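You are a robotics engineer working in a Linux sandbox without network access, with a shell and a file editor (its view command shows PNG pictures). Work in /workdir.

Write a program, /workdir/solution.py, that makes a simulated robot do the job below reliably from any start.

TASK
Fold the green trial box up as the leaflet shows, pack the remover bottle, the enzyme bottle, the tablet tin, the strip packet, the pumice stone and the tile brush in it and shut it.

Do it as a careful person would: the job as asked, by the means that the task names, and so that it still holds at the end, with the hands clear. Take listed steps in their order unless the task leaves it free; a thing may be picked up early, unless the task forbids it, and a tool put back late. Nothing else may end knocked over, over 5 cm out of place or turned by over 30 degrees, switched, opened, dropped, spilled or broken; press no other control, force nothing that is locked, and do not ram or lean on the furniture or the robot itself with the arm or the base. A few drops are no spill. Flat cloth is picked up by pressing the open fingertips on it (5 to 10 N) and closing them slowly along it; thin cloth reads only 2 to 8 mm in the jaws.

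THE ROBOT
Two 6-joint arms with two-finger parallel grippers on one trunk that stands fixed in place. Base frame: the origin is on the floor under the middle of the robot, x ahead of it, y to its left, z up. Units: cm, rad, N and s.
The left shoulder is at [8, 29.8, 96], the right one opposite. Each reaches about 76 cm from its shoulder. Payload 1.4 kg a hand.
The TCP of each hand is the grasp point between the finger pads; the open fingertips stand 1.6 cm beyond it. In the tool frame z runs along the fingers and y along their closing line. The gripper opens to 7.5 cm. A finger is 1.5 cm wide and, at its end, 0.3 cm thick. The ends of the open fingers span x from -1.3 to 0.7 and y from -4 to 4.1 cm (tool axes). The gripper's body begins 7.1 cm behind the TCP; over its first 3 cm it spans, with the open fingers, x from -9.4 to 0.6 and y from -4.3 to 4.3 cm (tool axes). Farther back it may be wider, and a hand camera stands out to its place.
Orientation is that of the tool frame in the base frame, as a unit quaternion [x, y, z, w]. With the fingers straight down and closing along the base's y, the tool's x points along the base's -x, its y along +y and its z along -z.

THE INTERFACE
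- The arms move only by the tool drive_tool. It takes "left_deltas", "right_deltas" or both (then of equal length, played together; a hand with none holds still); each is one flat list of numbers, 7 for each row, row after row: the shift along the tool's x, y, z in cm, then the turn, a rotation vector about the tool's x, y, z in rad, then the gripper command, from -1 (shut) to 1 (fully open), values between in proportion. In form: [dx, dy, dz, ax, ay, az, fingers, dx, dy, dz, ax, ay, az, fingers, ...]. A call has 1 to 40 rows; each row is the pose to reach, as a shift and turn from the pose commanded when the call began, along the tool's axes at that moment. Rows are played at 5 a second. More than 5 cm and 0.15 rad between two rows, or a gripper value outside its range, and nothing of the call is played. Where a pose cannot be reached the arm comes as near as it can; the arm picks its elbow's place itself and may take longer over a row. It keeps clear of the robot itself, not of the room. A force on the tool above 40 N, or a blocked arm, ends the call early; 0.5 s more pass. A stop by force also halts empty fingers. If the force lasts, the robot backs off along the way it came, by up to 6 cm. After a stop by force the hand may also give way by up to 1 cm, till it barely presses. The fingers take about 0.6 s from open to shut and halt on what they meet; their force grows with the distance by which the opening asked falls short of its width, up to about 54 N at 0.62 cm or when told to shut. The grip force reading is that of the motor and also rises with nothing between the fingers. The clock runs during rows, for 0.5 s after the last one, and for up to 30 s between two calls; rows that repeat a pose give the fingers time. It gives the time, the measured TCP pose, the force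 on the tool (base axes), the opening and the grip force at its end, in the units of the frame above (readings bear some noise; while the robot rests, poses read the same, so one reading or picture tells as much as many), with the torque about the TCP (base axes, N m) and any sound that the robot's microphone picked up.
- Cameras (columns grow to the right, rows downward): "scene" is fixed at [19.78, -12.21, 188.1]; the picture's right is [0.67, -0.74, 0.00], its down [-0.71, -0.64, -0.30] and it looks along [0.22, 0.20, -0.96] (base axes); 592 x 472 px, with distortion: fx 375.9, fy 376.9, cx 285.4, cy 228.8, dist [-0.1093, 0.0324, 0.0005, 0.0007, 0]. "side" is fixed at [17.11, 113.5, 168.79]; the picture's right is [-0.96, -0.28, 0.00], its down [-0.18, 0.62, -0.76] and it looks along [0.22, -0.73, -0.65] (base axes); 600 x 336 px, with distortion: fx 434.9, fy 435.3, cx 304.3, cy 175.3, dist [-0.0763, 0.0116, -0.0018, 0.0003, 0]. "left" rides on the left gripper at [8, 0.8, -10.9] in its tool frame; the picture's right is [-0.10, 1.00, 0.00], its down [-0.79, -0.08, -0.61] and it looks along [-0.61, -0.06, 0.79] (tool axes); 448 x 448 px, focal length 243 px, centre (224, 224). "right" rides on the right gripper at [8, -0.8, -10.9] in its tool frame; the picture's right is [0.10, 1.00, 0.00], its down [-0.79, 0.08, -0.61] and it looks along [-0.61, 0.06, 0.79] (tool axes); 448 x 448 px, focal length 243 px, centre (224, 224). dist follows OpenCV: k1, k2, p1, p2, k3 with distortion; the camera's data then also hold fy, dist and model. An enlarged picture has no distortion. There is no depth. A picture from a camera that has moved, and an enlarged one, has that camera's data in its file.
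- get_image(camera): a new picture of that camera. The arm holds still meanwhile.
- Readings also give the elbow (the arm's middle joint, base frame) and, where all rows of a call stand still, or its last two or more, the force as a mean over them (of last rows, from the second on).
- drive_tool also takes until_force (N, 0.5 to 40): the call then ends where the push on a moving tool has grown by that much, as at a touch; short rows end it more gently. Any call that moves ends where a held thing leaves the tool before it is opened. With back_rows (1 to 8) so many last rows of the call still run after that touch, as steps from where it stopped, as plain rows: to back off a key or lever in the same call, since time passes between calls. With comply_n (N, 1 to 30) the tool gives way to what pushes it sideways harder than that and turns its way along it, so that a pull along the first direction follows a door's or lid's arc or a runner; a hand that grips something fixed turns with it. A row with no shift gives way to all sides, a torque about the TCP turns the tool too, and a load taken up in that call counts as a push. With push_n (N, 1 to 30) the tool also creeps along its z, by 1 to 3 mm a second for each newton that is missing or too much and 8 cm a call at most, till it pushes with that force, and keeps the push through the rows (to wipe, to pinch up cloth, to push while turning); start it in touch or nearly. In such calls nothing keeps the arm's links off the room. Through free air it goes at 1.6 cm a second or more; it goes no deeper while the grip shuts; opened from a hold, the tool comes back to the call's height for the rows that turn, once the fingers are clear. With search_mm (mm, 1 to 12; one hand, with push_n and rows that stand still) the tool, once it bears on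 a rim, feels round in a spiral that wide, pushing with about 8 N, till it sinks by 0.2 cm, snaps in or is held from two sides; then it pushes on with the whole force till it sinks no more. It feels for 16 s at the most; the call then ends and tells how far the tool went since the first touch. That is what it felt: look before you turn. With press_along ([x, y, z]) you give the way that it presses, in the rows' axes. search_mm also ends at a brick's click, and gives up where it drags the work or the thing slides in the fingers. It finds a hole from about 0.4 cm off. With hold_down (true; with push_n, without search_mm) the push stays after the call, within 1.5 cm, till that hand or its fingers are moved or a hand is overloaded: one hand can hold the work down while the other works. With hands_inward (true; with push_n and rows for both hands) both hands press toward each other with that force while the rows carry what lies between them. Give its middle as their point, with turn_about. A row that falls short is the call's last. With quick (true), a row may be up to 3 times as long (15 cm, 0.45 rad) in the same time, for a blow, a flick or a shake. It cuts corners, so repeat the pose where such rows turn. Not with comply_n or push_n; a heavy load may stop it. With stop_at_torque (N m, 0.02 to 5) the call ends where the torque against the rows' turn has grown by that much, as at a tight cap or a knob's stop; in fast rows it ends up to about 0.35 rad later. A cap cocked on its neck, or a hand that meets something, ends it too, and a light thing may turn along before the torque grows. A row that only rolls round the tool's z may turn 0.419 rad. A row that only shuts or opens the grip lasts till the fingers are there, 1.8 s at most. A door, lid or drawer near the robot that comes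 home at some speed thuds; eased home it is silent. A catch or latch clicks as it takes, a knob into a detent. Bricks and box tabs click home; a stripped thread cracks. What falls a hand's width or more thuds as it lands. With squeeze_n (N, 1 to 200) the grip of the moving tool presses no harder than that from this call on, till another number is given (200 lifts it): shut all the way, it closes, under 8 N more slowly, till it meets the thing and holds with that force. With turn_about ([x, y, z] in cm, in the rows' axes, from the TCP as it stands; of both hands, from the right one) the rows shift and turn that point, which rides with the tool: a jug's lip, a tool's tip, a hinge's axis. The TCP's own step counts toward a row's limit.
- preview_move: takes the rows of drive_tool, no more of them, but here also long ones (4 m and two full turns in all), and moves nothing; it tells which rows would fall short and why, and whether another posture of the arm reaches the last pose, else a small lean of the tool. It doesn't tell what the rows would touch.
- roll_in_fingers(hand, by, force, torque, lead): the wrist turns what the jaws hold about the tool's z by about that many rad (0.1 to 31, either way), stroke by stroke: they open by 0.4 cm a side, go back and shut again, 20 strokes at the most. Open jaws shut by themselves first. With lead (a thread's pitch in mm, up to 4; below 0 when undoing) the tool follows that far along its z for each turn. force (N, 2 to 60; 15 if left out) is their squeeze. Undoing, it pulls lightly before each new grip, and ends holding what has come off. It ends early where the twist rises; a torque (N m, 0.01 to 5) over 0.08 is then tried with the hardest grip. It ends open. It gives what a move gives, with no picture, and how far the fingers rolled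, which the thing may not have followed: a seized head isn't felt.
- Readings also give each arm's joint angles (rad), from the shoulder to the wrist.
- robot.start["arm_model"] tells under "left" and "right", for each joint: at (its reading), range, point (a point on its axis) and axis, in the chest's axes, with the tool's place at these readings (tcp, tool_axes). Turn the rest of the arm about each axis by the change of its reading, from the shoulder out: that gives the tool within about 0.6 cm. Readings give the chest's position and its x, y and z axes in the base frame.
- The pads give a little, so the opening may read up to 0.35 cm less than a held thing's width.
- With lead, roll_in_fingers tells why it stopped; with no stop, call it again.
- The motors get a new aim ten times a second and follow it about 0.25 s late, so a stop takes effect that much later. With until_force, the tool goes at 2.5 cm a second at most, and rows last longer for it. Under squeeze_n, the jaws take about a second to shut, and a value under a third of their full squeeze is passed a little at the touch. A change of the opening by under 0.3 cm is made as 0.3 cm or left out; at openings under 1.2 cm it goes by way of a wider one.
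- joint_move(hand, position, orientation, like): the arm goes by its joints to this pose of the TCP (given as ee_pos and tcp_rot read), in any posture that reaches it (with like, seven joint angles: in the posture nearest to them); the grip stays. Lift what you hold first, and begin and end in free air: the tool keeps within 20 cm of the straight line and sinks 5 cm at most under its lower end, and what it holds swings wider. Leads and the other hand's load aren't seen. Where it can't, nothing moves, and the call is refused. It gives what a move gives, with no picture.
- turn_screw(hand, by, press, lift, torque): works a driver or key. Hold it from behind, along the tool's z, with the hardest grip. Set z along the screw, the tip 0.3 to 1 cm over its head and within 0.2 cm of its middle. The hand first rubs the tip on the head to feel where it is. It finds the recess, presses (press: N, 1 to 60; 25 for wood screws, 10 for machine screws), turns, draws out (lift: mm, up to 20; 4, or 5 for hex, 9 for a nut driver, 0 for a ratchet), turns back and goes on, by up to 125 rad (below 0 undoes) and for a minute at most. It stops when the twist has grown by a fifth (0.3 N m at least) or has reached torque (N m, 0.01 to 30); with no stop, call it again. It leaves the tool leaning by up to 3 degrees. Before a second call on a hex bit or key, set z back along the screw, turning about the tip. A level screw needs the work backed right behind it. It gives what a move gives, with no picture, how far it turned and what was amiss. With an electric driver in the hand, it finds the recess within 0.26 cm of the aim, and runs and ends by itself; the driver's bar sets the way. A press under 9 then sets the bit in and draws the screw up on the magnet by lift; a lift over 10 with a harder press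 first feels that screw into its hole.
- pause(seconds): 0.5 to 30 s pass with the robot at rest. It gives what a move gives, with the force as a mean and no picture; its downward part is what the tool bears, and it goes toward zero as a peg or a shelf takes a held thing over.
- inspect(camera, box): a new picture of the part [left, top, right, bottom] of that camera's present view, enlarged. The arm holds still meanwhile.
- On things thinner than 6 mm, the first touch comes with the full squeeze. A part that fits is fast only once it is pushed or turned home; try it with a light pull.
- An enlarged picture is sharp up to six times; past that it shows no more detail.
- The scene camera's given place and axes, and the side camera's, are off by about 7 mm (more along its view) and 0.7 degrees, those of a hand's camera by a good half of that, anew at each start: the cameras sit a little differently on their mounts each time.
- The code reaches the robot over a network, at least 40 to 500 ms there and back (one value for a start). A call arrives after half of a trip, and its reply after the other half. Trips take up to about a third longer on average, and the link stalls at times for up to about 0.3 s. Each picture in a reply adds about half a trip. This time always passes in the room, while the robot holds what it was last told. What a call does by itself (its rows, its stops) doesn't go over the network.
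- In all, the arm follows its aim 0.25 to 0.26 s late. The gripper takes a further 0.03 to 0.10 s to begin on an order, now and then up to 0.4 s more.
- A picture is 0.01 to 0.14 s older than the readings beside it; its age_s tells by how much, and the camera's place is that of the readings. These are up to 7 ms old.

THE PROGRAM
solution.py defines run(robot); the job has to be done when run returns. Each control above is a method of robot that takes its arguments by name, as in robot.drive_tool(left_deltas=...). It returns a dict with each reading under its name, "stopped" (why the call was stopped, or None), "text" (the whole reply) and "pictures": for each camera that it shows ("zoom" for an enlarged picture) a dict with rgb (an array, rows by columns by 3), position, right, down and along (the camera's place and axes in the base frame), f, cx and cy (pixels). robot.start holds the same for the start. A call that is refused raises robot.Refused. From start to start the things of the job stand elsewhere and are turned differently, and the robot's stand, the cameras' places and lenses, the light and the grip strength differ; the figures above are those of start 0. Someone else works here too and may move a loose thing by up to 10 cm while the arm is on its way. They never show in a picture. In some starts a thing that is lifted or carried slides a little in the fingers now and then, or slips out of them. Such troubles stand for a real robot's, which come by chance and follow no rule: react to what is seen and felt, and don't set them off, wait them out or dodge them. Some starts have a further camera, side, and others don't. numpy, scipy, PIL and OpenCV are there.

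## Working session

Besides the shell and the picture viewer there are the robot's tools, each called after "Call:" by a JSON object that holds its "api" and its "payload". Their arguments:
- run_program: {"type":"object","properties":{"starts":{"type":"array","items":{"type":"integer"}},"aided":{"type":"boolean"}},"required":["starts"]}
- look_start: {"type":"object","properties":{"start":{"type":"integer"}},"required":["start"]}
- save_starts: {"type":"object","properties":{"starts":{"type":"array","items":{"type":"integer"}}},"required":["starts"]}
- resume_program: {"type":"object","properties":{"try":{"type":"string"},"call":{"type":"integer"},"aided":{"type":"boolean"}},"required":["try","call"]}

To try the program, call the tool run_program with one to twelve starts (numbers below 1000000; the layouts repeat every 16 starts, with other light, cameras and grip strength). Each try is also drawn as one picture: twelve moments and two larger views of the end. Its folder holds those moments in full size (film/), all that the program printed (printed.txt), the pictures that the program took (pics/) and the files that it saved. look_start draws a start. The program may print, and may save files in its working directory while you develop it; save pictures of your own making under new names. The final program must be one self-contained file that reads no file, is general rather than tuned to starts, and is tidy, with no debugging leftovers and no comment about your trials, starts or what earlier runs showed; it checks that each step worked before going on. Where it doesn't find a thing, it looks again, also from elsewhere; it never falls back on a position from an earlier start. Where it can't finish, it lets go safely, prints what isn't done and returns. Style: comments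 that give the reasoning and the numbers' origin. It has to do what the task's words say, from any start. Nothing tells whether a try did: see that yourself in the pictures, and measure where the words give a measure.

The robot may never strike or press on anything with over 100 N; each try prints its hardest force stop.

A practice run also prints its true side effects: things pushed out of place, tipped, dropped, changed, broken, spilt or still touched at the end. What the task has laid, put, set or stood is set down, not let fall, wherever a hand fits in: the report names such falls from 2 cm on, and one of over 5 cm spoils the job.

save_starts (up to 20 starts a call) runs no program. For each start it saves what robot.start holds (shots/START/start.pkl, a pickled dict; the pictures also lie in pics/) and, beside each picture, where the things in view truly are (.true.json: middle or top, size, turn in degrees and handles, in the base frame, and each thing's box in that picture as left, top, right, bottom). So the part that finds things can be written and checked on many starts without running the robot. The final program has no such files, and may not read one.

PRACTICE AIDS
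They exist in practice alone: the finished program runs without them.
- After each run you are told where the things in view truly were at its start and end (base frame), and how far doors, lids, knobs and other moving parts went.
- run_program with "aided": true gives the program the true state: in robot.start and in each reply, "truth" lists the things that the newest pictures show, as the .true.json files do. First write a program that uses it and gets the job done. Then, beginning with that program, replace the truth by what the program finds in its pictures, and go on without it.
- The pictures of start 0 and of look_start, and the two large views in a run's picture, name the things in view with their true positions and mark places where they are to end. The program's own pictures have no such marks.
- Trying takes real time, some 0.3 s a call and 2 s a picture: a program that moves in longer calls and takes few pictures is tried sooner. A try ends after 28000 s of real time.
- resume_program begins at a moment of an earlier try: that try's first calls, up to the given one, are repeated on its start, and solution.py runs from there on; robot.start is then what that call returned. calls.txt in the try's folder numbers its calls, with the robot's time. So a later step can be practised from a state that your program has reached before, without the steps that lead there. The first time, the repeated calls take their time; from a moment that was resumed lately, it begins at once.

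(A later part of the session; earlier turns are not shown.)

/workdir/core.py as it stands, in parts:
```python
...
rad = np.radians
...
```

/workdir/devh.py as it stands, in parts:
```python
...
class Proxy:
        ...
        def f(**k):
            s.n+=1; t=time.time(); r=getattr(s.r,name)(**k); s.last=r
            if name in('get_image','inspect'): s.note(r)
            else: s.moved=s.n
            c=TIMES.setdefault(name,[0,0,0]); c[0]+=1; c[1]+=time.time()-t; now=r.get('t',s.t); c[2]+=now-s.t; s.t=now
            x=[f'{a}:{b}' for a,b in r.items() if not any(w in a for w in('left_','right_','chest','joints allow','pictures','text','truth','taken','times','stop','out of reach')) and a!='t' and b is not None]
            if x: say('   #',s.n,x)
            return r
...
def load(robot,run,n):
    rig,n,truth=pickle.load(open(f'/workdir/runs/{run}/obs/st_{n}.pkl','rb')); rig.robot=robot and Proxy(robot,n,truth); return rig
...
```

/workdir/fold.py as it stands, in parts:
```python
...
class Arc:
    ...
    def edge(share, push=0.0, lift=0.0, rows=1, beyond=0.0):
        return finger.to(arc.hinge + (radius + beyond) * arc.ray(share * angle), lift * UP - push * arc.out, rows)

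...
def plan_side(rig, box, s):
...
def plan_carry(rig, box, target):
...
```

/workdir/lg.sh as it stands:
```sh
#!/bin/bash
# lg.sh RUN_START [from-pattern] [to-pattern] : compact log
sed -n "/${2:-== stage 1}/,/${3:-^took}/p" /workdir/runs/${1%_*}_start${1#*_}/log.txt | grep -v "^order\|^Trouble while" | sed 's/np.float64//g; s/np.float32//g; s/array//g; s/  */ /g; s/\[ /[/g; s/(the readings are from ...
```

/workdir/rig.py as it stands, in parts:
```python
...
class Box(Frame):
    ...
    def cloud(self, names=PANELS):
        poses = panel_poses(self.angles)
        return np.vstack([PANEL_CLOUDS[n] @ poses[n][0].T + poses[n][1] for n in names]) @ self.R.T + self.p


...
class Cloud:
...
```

```bash
cd /workdir && cat pack.py things.py
```

```text
from lid import *

GRIP_HEIGHT = 0.7


class Grasp:
    """A way to take a thing by its long sides and to set it down elsewhere. Taken with a lean, it rolls square to the pads."""

    def __init__(self, hand, kind, source, target, slant, flip, lean, offset):
        self.hand, self.width, self.lean = hand, kind.size[1], lean
        self.square, R = ramp(V, 0, slant, flip), ramp(V, lean, slant, flip)
        point = lowest(self.square, 0) * [1, 0, 1] if slant else (-0.1, 0, TIP)
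        self.taker, self.putter = Finger(hand, source, R, 0.0, point), Finger(hand, target, self.square, 0.0, point)
        self.spot = np.array([offset, 0, self.height(0.6)])

    def height(self, play):
        return max(GRIP_HEIGHT, 0.35 + np.sin(rad(abs(self.lean))) * (self.width + play + 0.6) / 2)

    def take(self, above=0.0, play=None, rows=1):
        width = 0.0 if play is None else min(self.width + play, 7.5)
        return self.taker.to((self.spot[0], 0, self.height(play or 0.6) + above), rows=rows, width=width)

    def put(self, above=0.0, play=None, force=(0, 0, 0), rows=1):
        return self.putter.to(self.spot + above * UP, force, rows, width=0.0 if play is None else self.width + play)


def turned(place, angle):
    other = copy(place)
    other.yaw, other.R = place.yaw + angle, place.R @ turn(UP, angle)
    return other


def in_box(rig, item):
    return np.abs(rig.box.local(item.p)[:2]).max() < 9.2


def others(rig, kind):
    return [cloud for name, cloud in rig.obstacles.items() if name != kind.name]


def plan_item(rig, kind, item, target):
    is_round, play = kind.solids is TIN, 1.2 if in_box(rig, item) else 2.4

    def options():
        for hand, yaw, slant, flip, way, lean, offset in product(rig.hands.values(), np.radians(range(0, 180, 20)) if is_round else [0], (0, 15, -15, 30, 42),
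                                                                 (1, -1), (0, np.pi), (0, 10, -10, 20, -20), (0,) if is_round else (0, 1.5, -1.5)):
            g = Grasp(hand, kind, turned(item, yaw), turned(target, way), slant, flip, lean, offset)
            swing = abs(wrap(g.putter.frame.yaw - g.taker.frame.yaw))
            yield abs(slant) / 30 + (lean / 12) ** 2 + abs(offset) / 2 + swing / 15, (g, play), [g.take(0, play), g.take(), g.take(6, play), g.put(0, 0.6), g.put(8, 0.6)]
    return Site([cloud for cloud in others(rig, kind) if np.abs(rig.box.local(cloud.mean(0))[:2]).max() > 9.2], [raised(rig.box)]).choose(options())


def shove(rig, kind, target):
    """Slide a thing that can't be taken where it lies to a better place, with the shut fingertips."""
    item = rig.items[kind.name]
    around, points = others(rig, kind) + [rig.box.cloud()], block(kind.size) @ item.R.T
    free, ways = Cloud(*around), [(length, turn(UP, rad(a)) @ U) for length in (5, 9) for a in range(0, 360, 30)]
    for length, way in sorted(ways, key=lambda w: w[0] + abs(np.linalg.norm(item.p + w[0] * w[1] - [12, np.sign(item.p[1]) * 28, TABLE]) - 32)):
        there = Frame(*(item.p + length * way)[:2], item.yaw)
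        if there.p[0] < rig.edge + 4 or min(free.gap(item.p + t * way + points, 0) for t in (length / 2, length)) < 1.5 or plan_item(rig, kind, there, target).margin < 0.8:
            continue
        ahead = np.abs(points @ cross(UP, way)) < 1.2
        start = item.p - TABLE * UP + ((points[ahead] @ way).min() - 1.2) * way + 0.8 * UP

        def options():
            for hand, azimuth, tilt, spin in product(rig.hands.values(), range(0, 360, 30), (10, 25, 37, 48), range(-180, 180, 30)):
                finger = Finger(hand, Frame(), leaning(azimuth, tilt, spin))
                path = [finger.to(start + 5 * UP), finger.to(start), finger.to(start + (length + 1) * way), finger.to(start + length * way + 5 * UP)]
                yield tilt / 20, path, path
        choice = Site(around, [rig.obstacles[kind.name]]).choose(options())
        if choice.margin > -0.3:
            path = chosen(choice, f"slide the {kind.name}")
            rig.go(path[0])
            rig.move(*path[1:], speed=6)
            return note_item(rig, kind, there)


def look_at_item(rig, view, kind):
    """Find a thing again near where it was, in a hand's view from above; if it isn't there, its place is forgotten."""
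    item, box = rig.items.pop(kind.name), rig.box
    del rig.obstacles[kind.name]
    for plate in box.plates():
        normal = cross(plate[1] - plate[0], plate[2] - plate[1])
        if (box.local(view.p) - plate[0]) @ normal * ((box.local(item.p + UP) - plate[0]) @ normal) < 0:
            view.hide([plate @ box.R.T + box.p])
    inside = item.p[2] > TABLE + 0.1 or in_box(rig, item)
    for reach, most, least in ((2, 20, 0.35 if inside else 0.7), (12, 180, 0.55 if inside else 0.68)):
        score, found = spot_item(view, kind, item, reach, most, vacancy(rig) if reach > 2 else None, inside)
        log("  item", kind.name, round(score, 2), item.local(found.p)[:2], round(np.degrees(wrap(found.yaw - item.yaw))))
        peek("item", view, kind, found)
        if score > least:
            note_item(rig, kind, found)
            return True
    return False


def confirm(rig, view, kind):
    """See that a thing still lies where it was put, if need be from right above it."""
    item = rig.items[kind.name]
    if not (view and look_at_item(rig, view, kind)):
        note_item(rig, kind, item)
        for view in filter(None, [vantage(rig, free_hands(rig), item.p, -UP, 26)]):
            look_at_item(rig, view, kind)


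def pick_up(rig, kind, target):
    """Plan, go above the thing and look; plan anew if it lies elsewhere by then."""
    for _ in range(5):
        if kind.name not in rig.items:
            for hand in rig.hands.values():
                rig.park(hand)
            find_items(rig, [kind])
        item = rig.items[kind.name]
        choice = plan_item(rig, kind, item, target)
        if choice.margin < -0.5 and not in_box(rig, item):
            shove(rig, kind, target)
            item = rig.items[kind.name]
            choice = plan_item(rig, kind, item, target)
        g, play = chosen(choice, f"take the {kind.name}")
        log("grasp", g.hand.name, g.taker.R[:, 2], g.spot)
        rig.park(g.hand.other)
        rig.go(g.take(7 if in_box(rig, item) else 5, play))
        if not look_at_item(rig, rig.look(g.hand.name), kind):
            continue
        found = rig.items[kind.name]
        if np.linalg.norm(found.p - item.p) > 2 or abs(wrap(found.yaw - item.yaw)) > 0.3:
            continue
        g.taker.frame = turned(found, g.taker.frame.yaw - item.yaw)
        rig.move(g.take(2.2, play))
        g.taker.trim = (g.spot - g.taker.where()) * (U + V)
        rig.move(g.take(0, play), g.take(0, 0.6, 3), g.take(rows=2), rest=5, squeeze_n=25)
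        log("  took", g.hand.width, g.taker.where() - g.spot, g.taker.trim)
        if abs(g.hand.width - g.width) < 0.7:
            return g
        rig.move(g.take(0, play, 3), g.take(7, play), squeeze_n=200)
    raise Trouble(f"the {kind.name} can't be taken")


def set_down(rig, g):
    rig.move(g.put(3))
    g.putter.trim = (g.spot - g.putter.where()) * (U + V)
    rig.move(g.put(1.2), g.put(-0.2, None, -2 * UP, 4), rest=3)
    log("  set", g.hand.width, g.putter.where() - g.spot, g.putter.trim, g.hand.felt)
    g.hand.load = None
    rig.move(g.put(0, 0.6, rows=3), g.put(0, 0.6, rows=2), g.put(8, 0.6), squeeze_n=200)


def transfer(rig, kind, target):
    """Take a thing to the place that target() gives, and see where it has come to lie."""
    g = pick_up(rig, kind, target())
    hand, source, way = g.hand, rig.items[kind.name], g.putter.frame.yaw - target().yaw
    held = np.r_[g.taker.where()[0], g.spot[1:]]
    hand.load = (block(kind.size) - held) @ g.square + g.taker.point
    del rig.obstacles[kind.name]
    try:
        rig.move(g.take(7 if in_box(rig, source) else 5))
        g.spot = held
        rig.go(g.put(7 if in_box(rig, target()) else 5))
        if in_box(rig, target()):
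            posture, shift = hand.goal, observe(rig)
            g.putter.frame = turned(target(), way)
            if shift > 1.5 or not np.array_equal(posture, hand.goal):
                approach(rig, g.put(7))
                g.putter.frame = turned(target(), way)
        if abs(hand.width - g.width) > 0.8:
            raise Trouble(f"the {kind.name} has slipped")
        set_down(rig, g)
    except Trouble:
        p, R = hand.now()
        along = R @ g.square.T @ U
        note_item(rig, kind, Frame(*p[:2], np.arctan2(along[1], along[0])))
        if hand.load is not None and abs(hand.width - g.width) < 0.8 and "left the tool" not in str(rig.reply["stopped"]):
            del rig.obstacles[kind.name]
            g.putter.frame = g.taker.frame
            try:
                rig.go(g.put(7))
                set_down(rig, g)
            finally:
                note_item(rig, kind, source)
        raise
    note_item(rig, kind, g.putter.frame)
    confirm(rig, rig.look(hand.name), kind)


def packing_place(box, kind):
    place = Frame(*box.at(*kind.spot, 0)[:2], box.yaw + np.arctan2(-kind.across[0], kind.across[1]))
    place.p[2] += CARD
    return place


def packed(rig, kind, play):
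    """Whether a thing lies within play (cm) of its place, and clear of where the wings and the flap come down."""
    item = rig.items.get(kind.name)
    if item is None:
        return False
    u, v, _ = rig.box.local(np.vstack(kind.solids) @ item.R.T + item.p).T
    return np.linalg.norm(rig.box.local(item.p)[:2] - kind.spot) < play and np.abs(u).max() < 9.45 and v.min() > -7.85


def work_zone(box, stations):
    """Points that the blank passes over on its way to these stations, and that the hands need round it there."""
    flat = np.vstack(list(PANEL_CLOUDS.values()))[::2]
    room = np.vstack([block((42, 24, 0))[::2], block((14, 8, 0))[::2] - 23 * V])
    places = [Frame(*(box.p + t * (s.p - box.p))[:2], box.yaw + t * wrap(s.yaw - box.yaw)) for s in stations for t in np.linspace(0, 1, 7)]
    return np.vstack([flat @ place.R.T + place.p for place in places] + [room @ s.R.T + s.p for s in stations])


def put_aside(rig, kind, zone):
    """Take a thing to the nearest vacant place outside the zone from which it is easily taken again."""
    if kind.name not in rig.items:
        return find_items(rig, [kind])
    item, around = rig.items[kind.name], Cloud(*(cloud * [1, 1, 0] for cloud in others(rig, kind)))
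    places = [Frame(x, y, item.yaw + yaw) for x in np.arange(max(min(item.p[0], rig.box.p[0] - 8), 26), 62, 3) for y in range(-57, 58, 3) for yaw in (0, np.pi / 2)]
    for place in sorted(places, key=lambda place: np.linalg.norm(place.p - item.p) + abs(place.yaw - item.yaw)):
        points = block((*kind.size[:2], 0))[::2] @ place.R.T + place.p
        if zone.gap(points, 0) > 3.5 and around.gap(points * [1, 1, 0], 0) > 3.5 and plan_item(rig, kind, place, place).score > -0.3:
            log("aside", kind.name, item.p[:2], place.p[:2])
            return transfer(rig, kind, lambda: place)
    raise Trouble(f"there is no room to put the {kind.name} aside")
from calib import *

TINTS = dict(wood=(0, 0), shade=(-0.04, -0.22), cut=(-0.12, -0.45), card=CARD_TINT, pale=(0.09, 0.28), green=(0.85, 0.66),
             yellow=(-0.16, -1.2), orange=(-0.28, -0.8), red=(-0.85, -0.5), rust=(-0.27, -0.15), purple=(-0.42, 0.36), blue=(0.75, 1.3))


def brick(u0, u1, width, z0, z1):
    return np.array(list(product((u0, u1), (-width / 2, width / 2), (z0, z1))))


def block(size):
    return np.stack(np.meshgrid(*(np.linspace(-a / 2, a / 2, int(a) + 2) for a in size)), -1).reshape(-1, 3) + size[2] / 2 * UP


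BOTTLE = [brick(-4.4, 2.6, 4.0, 0.1, 2.2), brick(2.6, 4.4, 1.7, 0.4, 1.9)]
TIN = [np.array([(2.55 * np.cos(a), 2.55 * np.sin(a), z) for a in np.radians(range(0, 360, 20)) for z in (0, 2.3)])]
Kind = namedtuple("Kind", "name size solids colours mark spot across")
KINDS = [Kind("remover bottle", (9.0, 4.2, 2.3), BOTTLE, "pale green card yellow orange", ("yellow orange", 0.03), (-5.9, -2.3), U),
         Kind("enzyme bottle", (9.0, 4.2, 2.3), BOTTLE, "orange yellow red rust purple pale cut", ("orange yellow cut", 0.15), (-0.45, -2.3), U),
         Kind("tablet tin", (5.2, 5.2, 2.3), TIN, "pale green card", ("green card", 0.12), (5.5, -4.2), U),
         Kind("strip packet", (8.5, 3.4, 2.0), [brick(-4.2, 4.2, 3.3, 0, 2.0)], "purple red rust orange yellow pale", ("purple red rust", 0.2), (-4.3, 5.3), V),
         Kind("pumice stone", (6.5, 3.4, 2.2), [brick(-3.15, 3.15, 3.2, 0.1, 2.1)], "pale", ("pale", 0.8), (5.6, 1.4), V),
         Kind("tile brush", (7.2, 2.8, 2.3), [brick(-3.5, 3.5, 2.7, 0.9, 2.3)], "blue green", ("blue", 0.5), (5.0, 5.7), V)]


def colour_map(view, colours):
    """1 where the nearest of the known tints is one of these, else 0; nan where the view is hidden."""
    if view.nearest is None:
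        view.nearest = np.argmin([np.square(view.tint - np.float32(tint)).sum(2) for tint in TINTS.values()], 0)
    return np.isin(view.nearest, [list(TINTS).index(colour) for colour in colours]) + 0 * view.tint[..., 0]


def spot_item(view, kind, near, reach, most=180, allowed=None, on_card=False):
    """The best (score, frame) for this thing within reach (cm) and most (degrees) of a frame, which need not lie on the table."""
    own = colour_map(view, [colour for colour in kind.colours.split() if not (on_card and colour in ("card", "cut"))])
    mark, middle = colour_map(view, kind.mark[0].split()) / kind.mark[1], kind.size[2] / 2 * UP
    found, turns = copy(near), 0 if kind.solids is TIN else 1
    for reach, yaws, cell in ((reach, np.arange(-most, most + 1, 10), 0.5), (1.2, np.arange(-10, 11, 2.5), 0.2), (0.4, np.arange(-3, 4, 1.0), 0.1)):
        score, shift, yaw = search(view, own, mark, [points - middle for points in kind.solids], found.at(*middle), found.R, reach,
                                   np.unique(turns * np.radians(yaws)), cell, 0.6 if on_card else 1.0, allowed)
        found.p, found.R, found.yaw = found.at(*shift), found.R @ turn(UP, yaw), found.yaw + yaw
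    return score, found


def box_surface(box, name):
    """A frame on the inner face of one of the box's panels."""
    turned, shift = panel_poses(box.angles)[name]
    surface = Frame(yaw=box.yaw)
    surface.p, surface.R = box.at(*(turned @ (PANEL_CLOUDS[name].mean(0) + CARD / 2 * UP) + shift)), box.R @ turned
    return surface


def look_round(rig):
    """Views with where to search in them (frame, reach, on the card?): the table's halves, the box, then the table from the hands."""
    box = rig.box

    def bare(view):
        view.hide([rig.obstacles["leaflet"], *(plate @ box.R.T + box.p for plate in box.plates())])
        return view
    for camera, side in product(rig.fixed, (1, -1)):
        yield bare(rig.zoom(camera, np.array(list(product((14, 80), (-5 * side, 65 * side), [TABLE]))), 0)), Frame(47, 30 * side), 35, False
    for surface in (box_surface(box, "base"), box_surface(box, "lid")):
        for view in filter(None, [vantage(rig, free_hands(rig), surface.p, -surface.R[:, 2], 28)]):
            yield view, surface, 9, True
    for x, y in product((30, 58), (45, 20, -20, -45)):
        for view in filter(None, [vantage(rig, free_hands(rig), np.array([x, y, TABLE]), -UP, 36)]):
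            yield bare(view), Frame(x, y), 18, False


def vacancy(rig):
    """A test for places that no known thing takes up."""
    taken = Cloud(*(cloud * [1, 1, 0] for cloud in rig.obstacles.values()))
    return lambda points: (points[..., 0] > 13) & (taken.tree.query(points * [1, 1, 0], distance_upper_bound=2)[0] > 1)


def find_items(rig, kinds):
    """Find these things anywhere on the table or the box."""
    missing = list(kinds)
    for kind in kinds:
        rig.items.pop(kind.name, None)
        rig.obstacles.pop(kind.name, None)
    for view, near, reach, on_card in look_round(rig):
        for kind in missing[:]:
            score, item = spot_item(view, kind, near, reach, allowed=vacancy(rig), on_card=on_card)
            log("  seen", view.camera, kind.name, round(score, 2), item.p[:2], round(np.degrees(item.yaw)))
            if score > (0.5 if on_card else 0.66):
                note_item(rig, kind, item)
                missing.remove(kind)
        if not missing:
            return
    raise Trouble(f"the {missing[0].name} isn't to be found")


def note_item(rig, kind, item):
    rig.items[kind.name], rig.obstacles[kind.name] = item, block(kind.size) @ item.R.T + item.p
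```

```bash
cd /workdir && cat ov.py && sed -n 110,260p vis.py && python ov.py 067_9:335 067_9:343
```

```text
"""ov.py RUN_START:N ... : saved observations with the estimate (red) and the truth (cyan)"""
import sys,os; os.chdir('/tmp'); sys.path.insert(0,'/workdir')
from devh import *
ims=[]
for a in sys.argv[1:]:
    run,n=a.split(':'); r,s=run.split('_')
    d=pickle.load(open(f'/workdir/runs/{r}_start{s}/obs/{int(n):03d}.pkl','rb')); b=Box(*d['box'],d['angles'])
    print(a,{short(k):round(x) for k,x in d['angles'].items()},'TRUE',angles(d['truth']))
    for m in d['views']:
        v=unpack(m); im=keep(v,None,b)
        if d['true']:
            t=Box(*d['true'],{**d['angles'],**{k:x['now'] for k,x in d['truth'].items() if 'now' in x}})
            for x in rim(v,*t.seen_from(v),panel_poses(t.angles)).px: cv2.circle(im,tuple(np.round(x).astype(int)),1,(255,255,0),-1)
        k=520/max(im.shape[:2]); im=cv2.resize(im,None,fx=k,fy=k,interpolation=cv2.INTER_AREA); c=np.zeros((520,520,3),np.uint8); c[:im.shape[0],:im.shape[1]]=im[:520,:520]
        cv2.putText(c,a,(3,14),0,.5,(255,255,255)); ims.append(c)
while len(ims)%3: ims.append(0*ims[0])
cv2.imwrite('/workdir/v/ov.png',np.vstack([np.hstack(ims[i:i+3]) for i in range(0,len(ims),3)]))
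    def project(self, X):
        return self.lens((np.asarray(X, float) - self.p) @ self.R)

    def holds(self, px):
        return ((px >= 0) & (px <= self.size - 1)).all(-1)

    def mask(self, polygons, scale=1.0):
        """The pixels that these convex polygons, given in the camera's frame, cover."""
        mask = np.zeros(np.round(self.size[::-1] * scale).astype(int), np.uint8)
        for C in polygons:
            ahead = C[:, 2] > 1
            if not ahead.all():
                step, cut = np.roll(C, -1, 0) - C, ahead != np.roll(ahead, -1)
                C = np.vstack([C[ahead], C[cut] + step[cut] * (1 - C[cut, 2:]) / step[cut, 2:]])
            if len(C):
                px = (self.lens(C) + 0.5) * scale - 0.5
                cv2.fillConvexPoly(mask, cv2.convexHull(np.round(px * 8).astype(np.int32)), 1, shift=3)
        return mask

    def hide(self, solids):
        """Blank out what lies behind these convex solids."""
        mask = self.mask([(corners - self.p) @ self.R for corners in solids]) > 0
        self.tint[mask] = self.card[mask] = np.nan


def sample(image, px):
    px = px.astype(np.float32)
    return cv2.remap(image, px[..., 0], px[..., 1], cv2.INTER_LINEAR, borderMode=cv2.BORDER_CONSTANT, borderValue=[np.nan] * 4)


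def faces(R, t, poses):
    """The panels' corners, for a box whose frame lies at (R, t)."""
    return [(corners @ turned.T + shift) @ R.T + t for corners, (turned, shift) in zip(CORNERS, poses.values())]


Outline = namedtuple("Outline", "flat panel px normal scale")


def part_of(line, keep):
    return Outline(*(part[keep] for part in line))


def rim(view, R, t, poses):
    """The rims of the panels' faces that are turned to the camera, with their outward normals in the picture."""
    def place(flat):
        return folded(poses, flat, RIM_PANEL) @ R.T + t

    middle = place(RIM_POINT)
    flat = RIM_POINT - CARD / 2 * UP * np.sign(((place(RIM_POINT + UP) - middle) * middle).sum(1))[:, None]
    C = place(flat)
    px, scale = view.lens(C), np.maximum(view.f[0] / np.maximum(C[:, 2], 1), 7)
    along, inward = (view.lens(place(flat + 0.1 * d)) - px for d in (RIM_TANGENT, cross(UP[None], RIM_TANGENT)))
    normal = along[:, ::-1] * [1, -1] / (np.linalg.norm(along, axis=1)[:, None] + 1e-9)
    normal *= np.where((inward * normal).sum(1) > 0, -1, 1)[:, None]
    return part_of(Outline(flat, RIM_PANEL, px, normal, scale), (C[:, 2] > 3) & view.holds(px))


def outline(view, R, t, poses):
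    """The parts of the rims where the green faces should end against the background."""
    line, plates = rim(view, R, t, poses), faces(R, t, poses)
    grazed = [plate for plate, (turned, _) in zip(plates, poses.values()) if view.distant and abs(R @ turned[:, 2] @ unit(plate.mean(0))) < 0.25]
    beyond, behind = (across(view.mask(solids).astype(np.float32), line, offsets) for solids, offsets in ((plates, (0.25, 0.7)), (grazed, np.arange(-0.4, 0.25, 0.1))))
    return part_of(line, (beyond == 0).all(1) & (behind == 0).all(1))


def across(image, line, offsets):
    """Samples of an image at these offsets (cm) along each normal of an outline."""
    if not len(line.px):
        return np.zeros((0, len(offsets)))
    return sample(image, line.px[:, None] + np.asarray(offsets)[None, :, None] * (line.scale[:, None] * line.normal)[:, None])


def find_edges(view, line, span):
    """How far (cm) along each normal the card really ends (nan: not seen)."""
    s = np.arange(-span - 0.8, span + 0.8, 0.05)
    sums = np.cumsum(np.nan_to_num(across(view.card, line, s)), 1)
    k = np.arange(14, len(s) - 14)
    inside, outside = (sums[:, k - 3] - sums[:, k - 13]) / 10, (sums[:, k + 12] - sums[:, k + 2]) / 10
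    step = (inside > 0.55) * (outside < -0.55) * (inside - outside + (2 * sums[:, k] - sums[:, k - 4] - sums[:, k + 4]) / 4)
    best = k[(step * np.exp(-0.1 * (s[k] / span) ** 2)).argmax(1)]
    green = across(view.tint[..., 0], line, s)[np.arange(len(best))[:, None], best[:, None] + np.arange(-9, 10)]
    high, low = green[:, :3].mean(1)[:, None], green[:, -3:].mean(1)[:, None]
    rise = np.clip((green[:, 3:-3] - low) / np.maximum(high - low, 0.1) - 0.5, -0.5, 0.5)
    return np.where(step.max(1) > 0, s[best] + 0.05 * rise.sum(1), np.nan)


Fit = namedtuple("Fit", "x spread count share shares")


def align(views, state, start, spread, spans, guess=None):
    """Fit parameters so that the box's outline lies on the edges seen; state(x) gives (R, t, panel poses) for each view."""
    x = np.array(start if guess is None else guess, float)
    for span in spans:
        marks = []
        for view, s in zip(views, state(x)):
            line = outline(view, *s)
            off = find_edges(view, line, span)
            line = part_of(line, np.isfinite(off))
            marks.append((view, line, line.px + (off[np.isfinite(off)] * line.scale)[:, None] * line.normal))

        def miss(x):
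            return np.concatenate([((view.lens(folded(poses, line.flat, line.panel) @ R.T + t) - goal) * line.normal).sum(1) / line.scale
                                   for (view, line, goal), (R, t, poses) in zip(marks, state(x))])

        trust = np.concatenate([np.full(len(goal), min(1, 25 / (len(goal) + 1)) / 0.25 ** 2) for _, _, goal in marks])
        r, last = miss(x), x
        J = np.stack([(miss(x + 1e-4 * e) - r) / 1e-4 for e in np.eye(len(x))], 1)
        for _ in range(3):
            w = trust / (1 + ((r + J @ (x - last)) / (span / 3)) ** 2)
            H = J.T @ (J * w[:, None]) + np.diag(spread ** -2.0)
            x = last - np.linalg.solve(H, J.T @ (w * r) + (last - start) / spread ** 2)
    agree = []
    for view, s in zip(views, state(x)):
        card = across(view.card, outline(view, *s), (-0.6, -0.35, 0.35, 0.6))
        card = card[np.isfinite(card).all(1)]
        agree.append((card[:, :2].max(1) > 0) & (card[:, 2:].min(1) < 0))
    count = sum(map(len, agree))
    return Fit(x, np.sqrt(np.diag(np.linalg.inv(H))), count, sum(a.sum() for a in agree) / max(count, 1), [a.sum() / max(len(a), 1) for a in agree])


def cast(solids, eye, half, cell):
    """Plan of what these convex solids hide of the plane z = 0 from an eye."""
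    mask = np.zeros((2 * half + 1, 2 * half + 1), np.uint8)
    for points in solids:
        cells = (eye + (points - eye) * eye[2] / (eye[2] - points[:, 2:]))[:, 1::-1] / cell + half
        cv2.fillConvexPoly(mask, cv2.convexHull(np.round(cells * 8).astype(np.int32)), 1, shift=3)
    return mask


def search(view, own, mark, solids, origin, axes, reach, yaws, cell, border, allowed=None):
    """Best (score, shift, yaw) for solids that stand on a plane: they should show their own colours, and a border round them not.

    own and mark are maps of the picture (nan: hidden); the mean of mark over the solids has to reach 1.
    """
    half = int((1.2 * max(np.linalg.norm(points, axis=1).max() for points in solids) + border) / cell) + 1
    steps = np.arange(-half - int(reach / cell), half + int(reach / cell) + 1) * cell
    shifts = np.dstack(np.meshgrid(steps, steps, [0], indexing="ij"))
    plan = sample(np.dstack([own, mark, own * 0 + 1]).astype(np.float32), view.project(origin + shifts @ axes.T))
    plan, shifts = np.nan_to_num(plan), shifts[half:-half, half:-half]
    allowed = 1 if allowed is None else allowed(origin + shifts @ axes.T)
    disc, best = cv2.getStructuringElement(cv2.MORPH_ELLIPSE, (2 * round(border / cell) + 1,) * 2), (0, np.zeros(3), 0)
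    for yaw in yaws:
        body = cast([points @ turn(UP, yaw).T for points in solids], (view.p - origin) @ axes, half, cell)
        inner, outer = (cv2.filter2D(plan, -1, part / np.float32(part.sum()))[half:-half, half:-half] for part in (body, cv2.dilate(body, disc) - body))
        seen, seen_round = np.maximum(inner[..., 2], 0.6), np.maximum(outer[..., 2], 0.5)
        score = (inner[..., 0] / seen - 1 + (outer[..., 2] - outer[..., 0]) / seen_round) * np.minimum(inner[..., 1] / seen, 1) * allowed
        if score.max() > best[0]:
            best = score.max(), shifts[score > score.max() - 0.004].mean(0) if reach < 3 else shifts.reshape(-1, 3)[score.argmax()], yaw
    return best
067_9:335 {'near': 94, 'base': 0, 'nBE': 87, 'nFE': -40, 'far': 96, 'fBE': 84, 'fFE': 2} TRUE far=85 fBE=87 near=85 nBE=86
067_9:343 {'near': 94, 'base': 0, 'nBE': 87, 'nFE': -40, 'far': 96, 'fBE': 84, 'fFE': 84} TRUE fBE=87 fFE=-42 front=-0 nBE=86
```

View /workdir/v/ov.png

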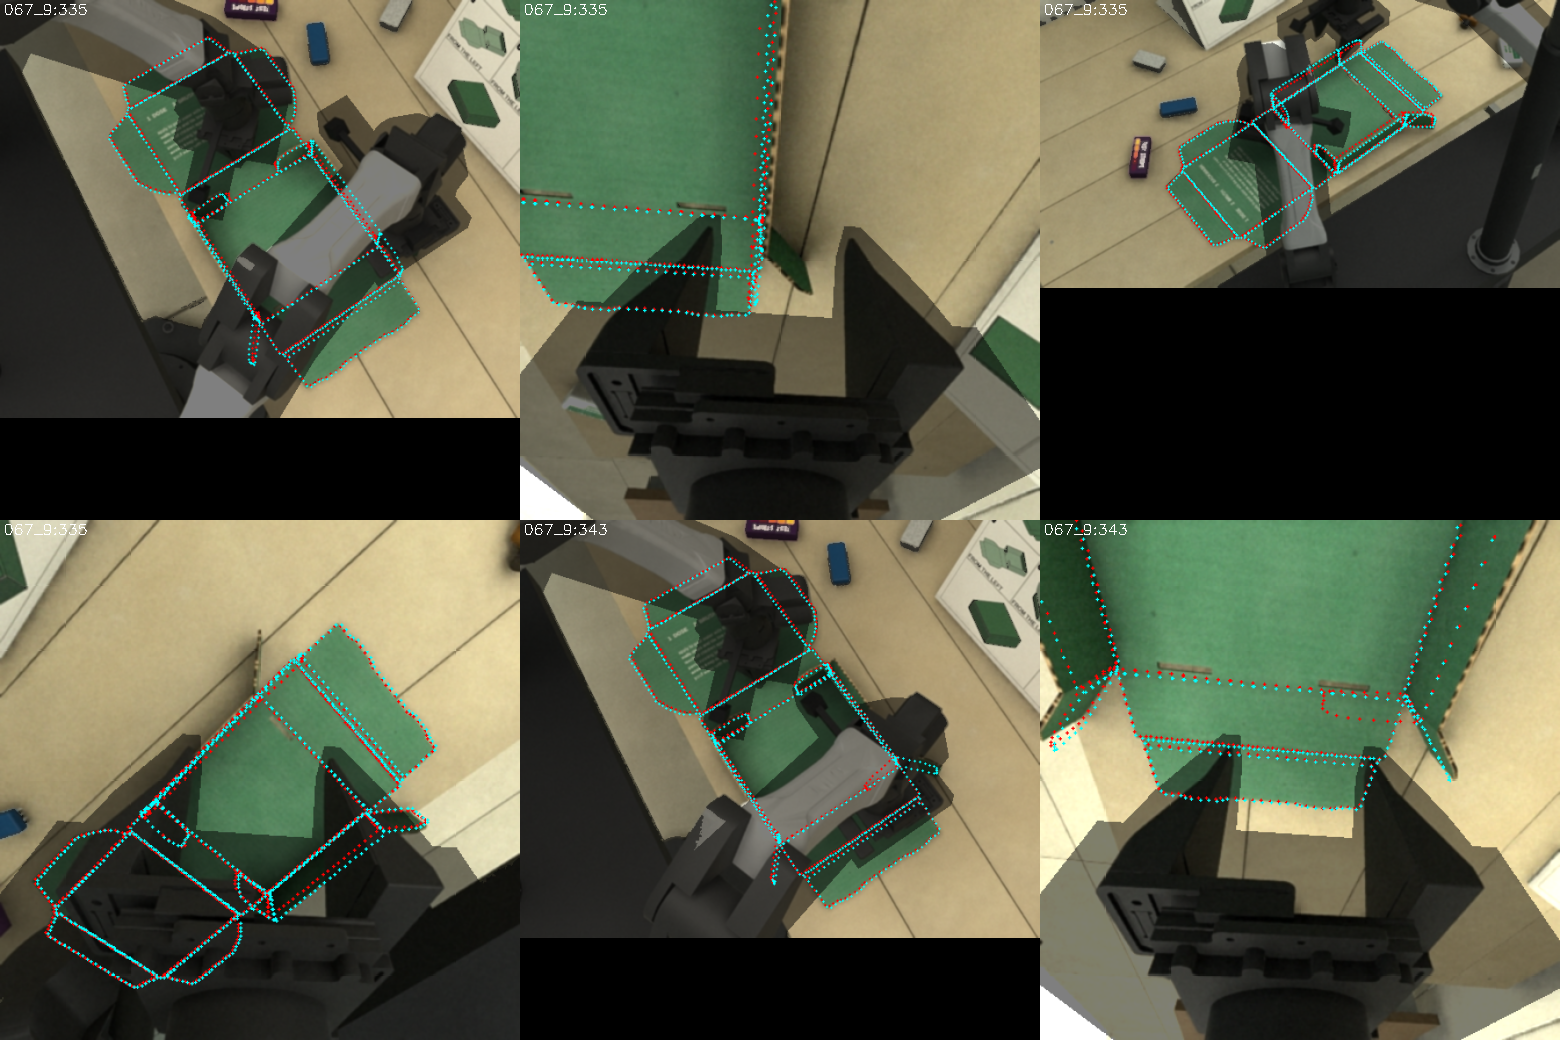

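```bash
cd /workdir && W=150 ./lg.sh 067_9 "== stage 1" "== stage 2" | grep -v "^ observe\|sweep\|^PLAN\|item\|grasp\|took\| set " | sed 's/err \[[^]]*\]//' | awk 'NR<=46'; echo ======; W=230 ./lg.sh 067_10 "^room" "FAILED" | grep -v "^ observe\|sweep\|item\|grasp\|took\| set \|CAL\|seen\|realign" | sed 's/err \[[^]]*\]//' | awk 'NR<=42'
```

```text
STEP == stage 1 @63 t145 15:46
first -1 second at [39.28 1.27] 3 work [39.28 1.27]
STEP put the remover bottle aside @63 t145 15:51
aside remover bottle [33.24 -29.35] [32.04 -39. ]
 [74 t202] est [40.04 -5.9 ] 9.6 {}  TRUE far=0 front=-0 near=0
STEP put the strip packet aside @74 t202 15:52
aside strip packet [54.57 32.04] [53.04 39. ]
 [86 t231] est [40.04 -5.89] 9.6 {}  TRUE 
STEP put the tile brush aside @86 t231 15:53
aside tile brush [61.73 1. ] [59.04 27. ]
 [100 t265] est [40.07 -5.87] 9.4 {}  TRUE far=0
STEP fold the near @100 t265 15:54
side left [-10.15 0. 0. ] [0.14 0.74 -0.65] [0.15 -0.67 -0.73]
 hold right [6. -6. 0.] [-0.78 -0.3 -0.31] [7.47 0.17 22.81]
 [105 t282] est [40.01 -5.94] 9.5 {}  TRUE far=0 front=0 near=0
 down [-0.21 1.02 -1.31] level 0.0
 down [-0.09 -0.06 -0.45] level -1.0
 [110] pried: far=0 front=0 near=-0
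 [113 t301] est [40.02 -5.93] 9.6 {'near': 2}  TRUE far=0 front=0 near=-0
 down [0.09 0.15 -0.07] level -1.45
 [116] pried: far=0 front=0 near=-0
 [119 t317] est [39.97 -5.9 ] 9.5 {'near': 1}  TRUE far=0 front=0 near=-0
 down [0.17 0.16 -0.05] level -1.52
 [122] pried: far=0 front=0 near=-0
 [125 t332] est [39.94 -5.91] 9.4 {'near': 2}  TRUE far=0 front=0 near=-0
 down [0.08 0.21 -0.03] level -1.57
 [128] pried: far=0 front=0 near=-0
 [131 t347] est [39.94 -5.89] 9.5 {'near': 1}  TRUE far=0 front=0 near=-0
 down [0.11 0.15 0. ] level -1.6
 [134] pried: far=0 front=0 near=-0
 [137 t362] est [39.93 -5.92] 9.4 {'near': 2}  TRUE far=0 front=0 near=-0
 down [0.21 0.23 -0.01] level -1.59
 [140] pried: far=0 front=0 near=-0
 [143 t378] est [39.9 -5.9] 9.4 {'near': 1}  TRUE far=0 front=0 near=-0
TROUBLE the near side slips off the finger
 [148 t397] est [39.87 -5.9 ] 9.4 {'near': 7, 'nBE': 2, 'nFE': 2}  TRUE front=0
STEP fold the near @148 t397 15:58
side left [-10.15 0. 0. ] [0.14 0.74 -0.65] [0.15 -0.67 -0.73]
 hold right [6. -6. 0.] [-0.81 -0.34 -0.38] [7.57 -0.34 23.48]
 [153 t413] est [39.84 -5.88] 9.3 {}  TRUE far=0 front=0 near=0
 down [-0.21 1.14 -1.3 ] level 0.0
 down [-0.28 -0.18 -0.35] level -1.0
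 [158] pried: far=0 front=0 near=1
 [161 t432] est [39.79 -5.87] 9.2 {'near': 2}  TRUE far=0 front=0 near=1
 down [0.04 0.24 -0.13] level -1.35
 [164] pried: far=0 front=0 near=2
======
room [((1.64), ([52.5, 3.5]), (16.0)), ((1.01), ([77., -10.]), (21.5))]
 [35 t70] est [35.03 -2.48] -3.3 {}  TRUE 
 [61 t125] est [35.02 -2.49] -3.3 {}  TRUE 
STEP == stage 1 @63 t125 15:47
first 1 second at [37.5 0.8] 12 work [37.5 0.8]
STEP put the enzyme bottle aside @63 t125 15:48
aside enzyme bottle [29.1 -31.89] [30.02 -39. ]
PLAN take the enzyme bottle 0.0 2.0
 [74 t167] est [35.02 -2.48] -3.3 {}  TRUE front=-0 near=0
STEP put the tile brush aside @74 t167 15:49
aside tile brush [48.89 34.43] [51.02 39. ]
PLAN take the tile brush 0.0 4.9
PLAN take the tile brush -0.5 1.7
 [88 t196] est [35.04 -2.48] -3.4 {}  TRUE 
STEP fold the far @88 t196 15:50
PLAN raise the far side -7.3 0.2
side right [10.15 -7. 0. ] [-0.14 -0.74 -0.65] [-0.15 0.67 -0.73]
 hold left [-2. 2. 0.] [-0.3 0.57 -0.15] [-8.18 1.19 24.92]
 [93 t211] est [35.13 -2.46] -3.2 {}  TRUE far=0 front=-0 near=0
 down [-0.15 0.02 -0.06] level 0.0
 [96] pried: far=18 front=-0 near=0
 [99 t223] est [35.25 -2.47] -3.2 {'far': 16}  TRUE far=18 front=-0 near=0
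 engaged 36 [3.36 -0.17 2.44] [6.55 -0.27 -1.95]
 overbent 12 149 [0.03 -0.41 -0.07] [7.89 -1.26 8.8 ]
 [114] overbent: far=144 fFE=-23 front=-0 near=0
 [119 t258] est [35.06 -2.48] -3.6 {'far': 84, 'fBE': -2, 'fFE': -11}  TRUE far=86 fBE=-9 fFE=-9 front=0 near=0
STEP move the blank @119 t258 15:52
PLAN move the blank -0.2 2.2
 [123 t272] est [35.15 -2.53] -3.6 {}  TRUE far=86 fBE=-9 fFE=-9 front=0
 gripped left [10.15 6. 3.4 ] 0.19
 [128 t281] est [36.9 0.52] 10.5 {}  TRUE far=86 fBE=-9 fFE=-9 front=0
STEP fold the near @128 t281 15:53
PLAN raise the near side -16.9 -0.2
side right [-10.15 -7. -0. ] [0.14 -0.74 -0.65] [0.15 0.67 -0.73]
 hold left [2. 6. 0.] [-1.24 0.18 -0.24] [5.96 0.28 23.21]
 [133 t297] est [36.82 0.6 ] 10.7 {}  TRUE far=86 fBE=-9 front=0 near=0
STOP None ["right hand out of reach, approached as far as the arm can: row 3 (row 3: the arm would meet the robot's body; short by 0.7 cm and 0.0 rad)"] [('left', ([5.8, -0.1, 25.4]), (7.1), (3.1)), ('right', ([0.5, -0.6, 0.6]), (
 down [-0.69 -0.13 1.16] level 0.0
 down [0.13 0.17 1.41] level 1.0
 [138] pried: far=86 fBE=-9 front=0 near=0
 [142 t312] est [36.6 0.61] 10.3 {'near': 5}  TRUE far=86 fBE=-9 front=0 near=0
STOP None ["right hand out of reach, approached as far as the arm can: row 7 (row 7: the arm would meet the robot's body; short by 0.6 cm and 0.017 rad)"] [('left', ([6.2, 0.5, 24.9]), (7.5), (3.1)), ('right', ([1.1, -0.7, 1. ]), 
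```

```bash
cd /workdir
cat > /tmp/t1.py <<'E'
import sys,os; os.chdir('/tmp'); sys.path.insert(0,'/workdir')
from devh import *
import time
rig=load(None,'067_start10',63); box=rig.box
cleared=copy(rig); cleared.obstacles={'leaflet':rig.obstacles['leaflet']}; leaf=Cloud(rig.obstacles['leaflet'])
r1=Box(*box.p[:2],box.yaw,{'far':90,'far back ear':-30,'far front ear':-30})
print(rig.obstacles['leaflet'][[0,44]])
for dy,yaw in product((0,-6,-12),(3,12,21,30)):
    out=[]
    for x in (35,36.5,37.5,38.5,40):
        p=Box(x,0.8+dy,rad(yaw),r1.angles); g=leaf.gap(p.cloud(),0)
        if g<0.4: out.append('   leaf      '); continue
        c=plan_carry(cleared,r1,p); s=plan_side(cleared,p,-1)
        out.append('%5.1f|%5.1f(%4.1f)'%(c.score,s.score,s.margin))
    print(dy,yaw,*out,flush=True)
E
time python /tmp/t1.py
```

```text
[[ 52.5 -18.5  74. ]
 [ 52.5  25.5  74. ]]
0 3  -0.2|-99.0(-99.0)  -0.2|-28.1(-1.3)  -0.2|-20.2(-0.5)  -0.2|-13.7( 0.0)    leaf      
0 12  -0.2|-99.0(-99.0)  -0.2|-18.3(-0.4)  -0.2|-12.9( 0.6)    leaf          leaf      
0 21  -0.2|-14.3( 0.3)    leaf          leaf          leaf          leaf      
0 30    leaf          leaf          leaf          leaf          leaf      
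-6 3  -0.2|-99.0(-99.0)  -0.6|-32.5(-1.2)  -0.6|-22.0(-0.2)  -0.6|-14.6(-0.2)    leaf      
-6 12  -0.2|-29.3(-0.9)  -0.2|-17.7( 0.1)  -0.3|-14.0( 0.5)    leaf          leaf      
-6 21  -0.2|-16.7( 0.3)    leaf          leaf          leaf          leaf      
-6 30    leaf          leaf          leaf          leaf          leaf      
-12 3  -0.6|-99.0(-99.0)  -0.6|-31.8(-0.8)  -0.6|-22.0( 0.1)  -0.6|-13.4(-0.2)    leaf      
-12 12  -0.6|-33.0(-1.0)  -0.6|-20.1(-0.5)  -0.6|-13.1( 0.5)  -0.6|-10.4( 1.4)  -0.6| -9.0( 0.0)
-12 21  -0.6|-18.5( 0.3)  -0.6|-14.3( 0.3)    leaf          leaf          leaf      
-12 30  -0.2|-13.5( 0.8)    leaf          leaf          leaf          leaf      
real	0m26.060s
user	0m26.109s
sys	0m0.056s
```

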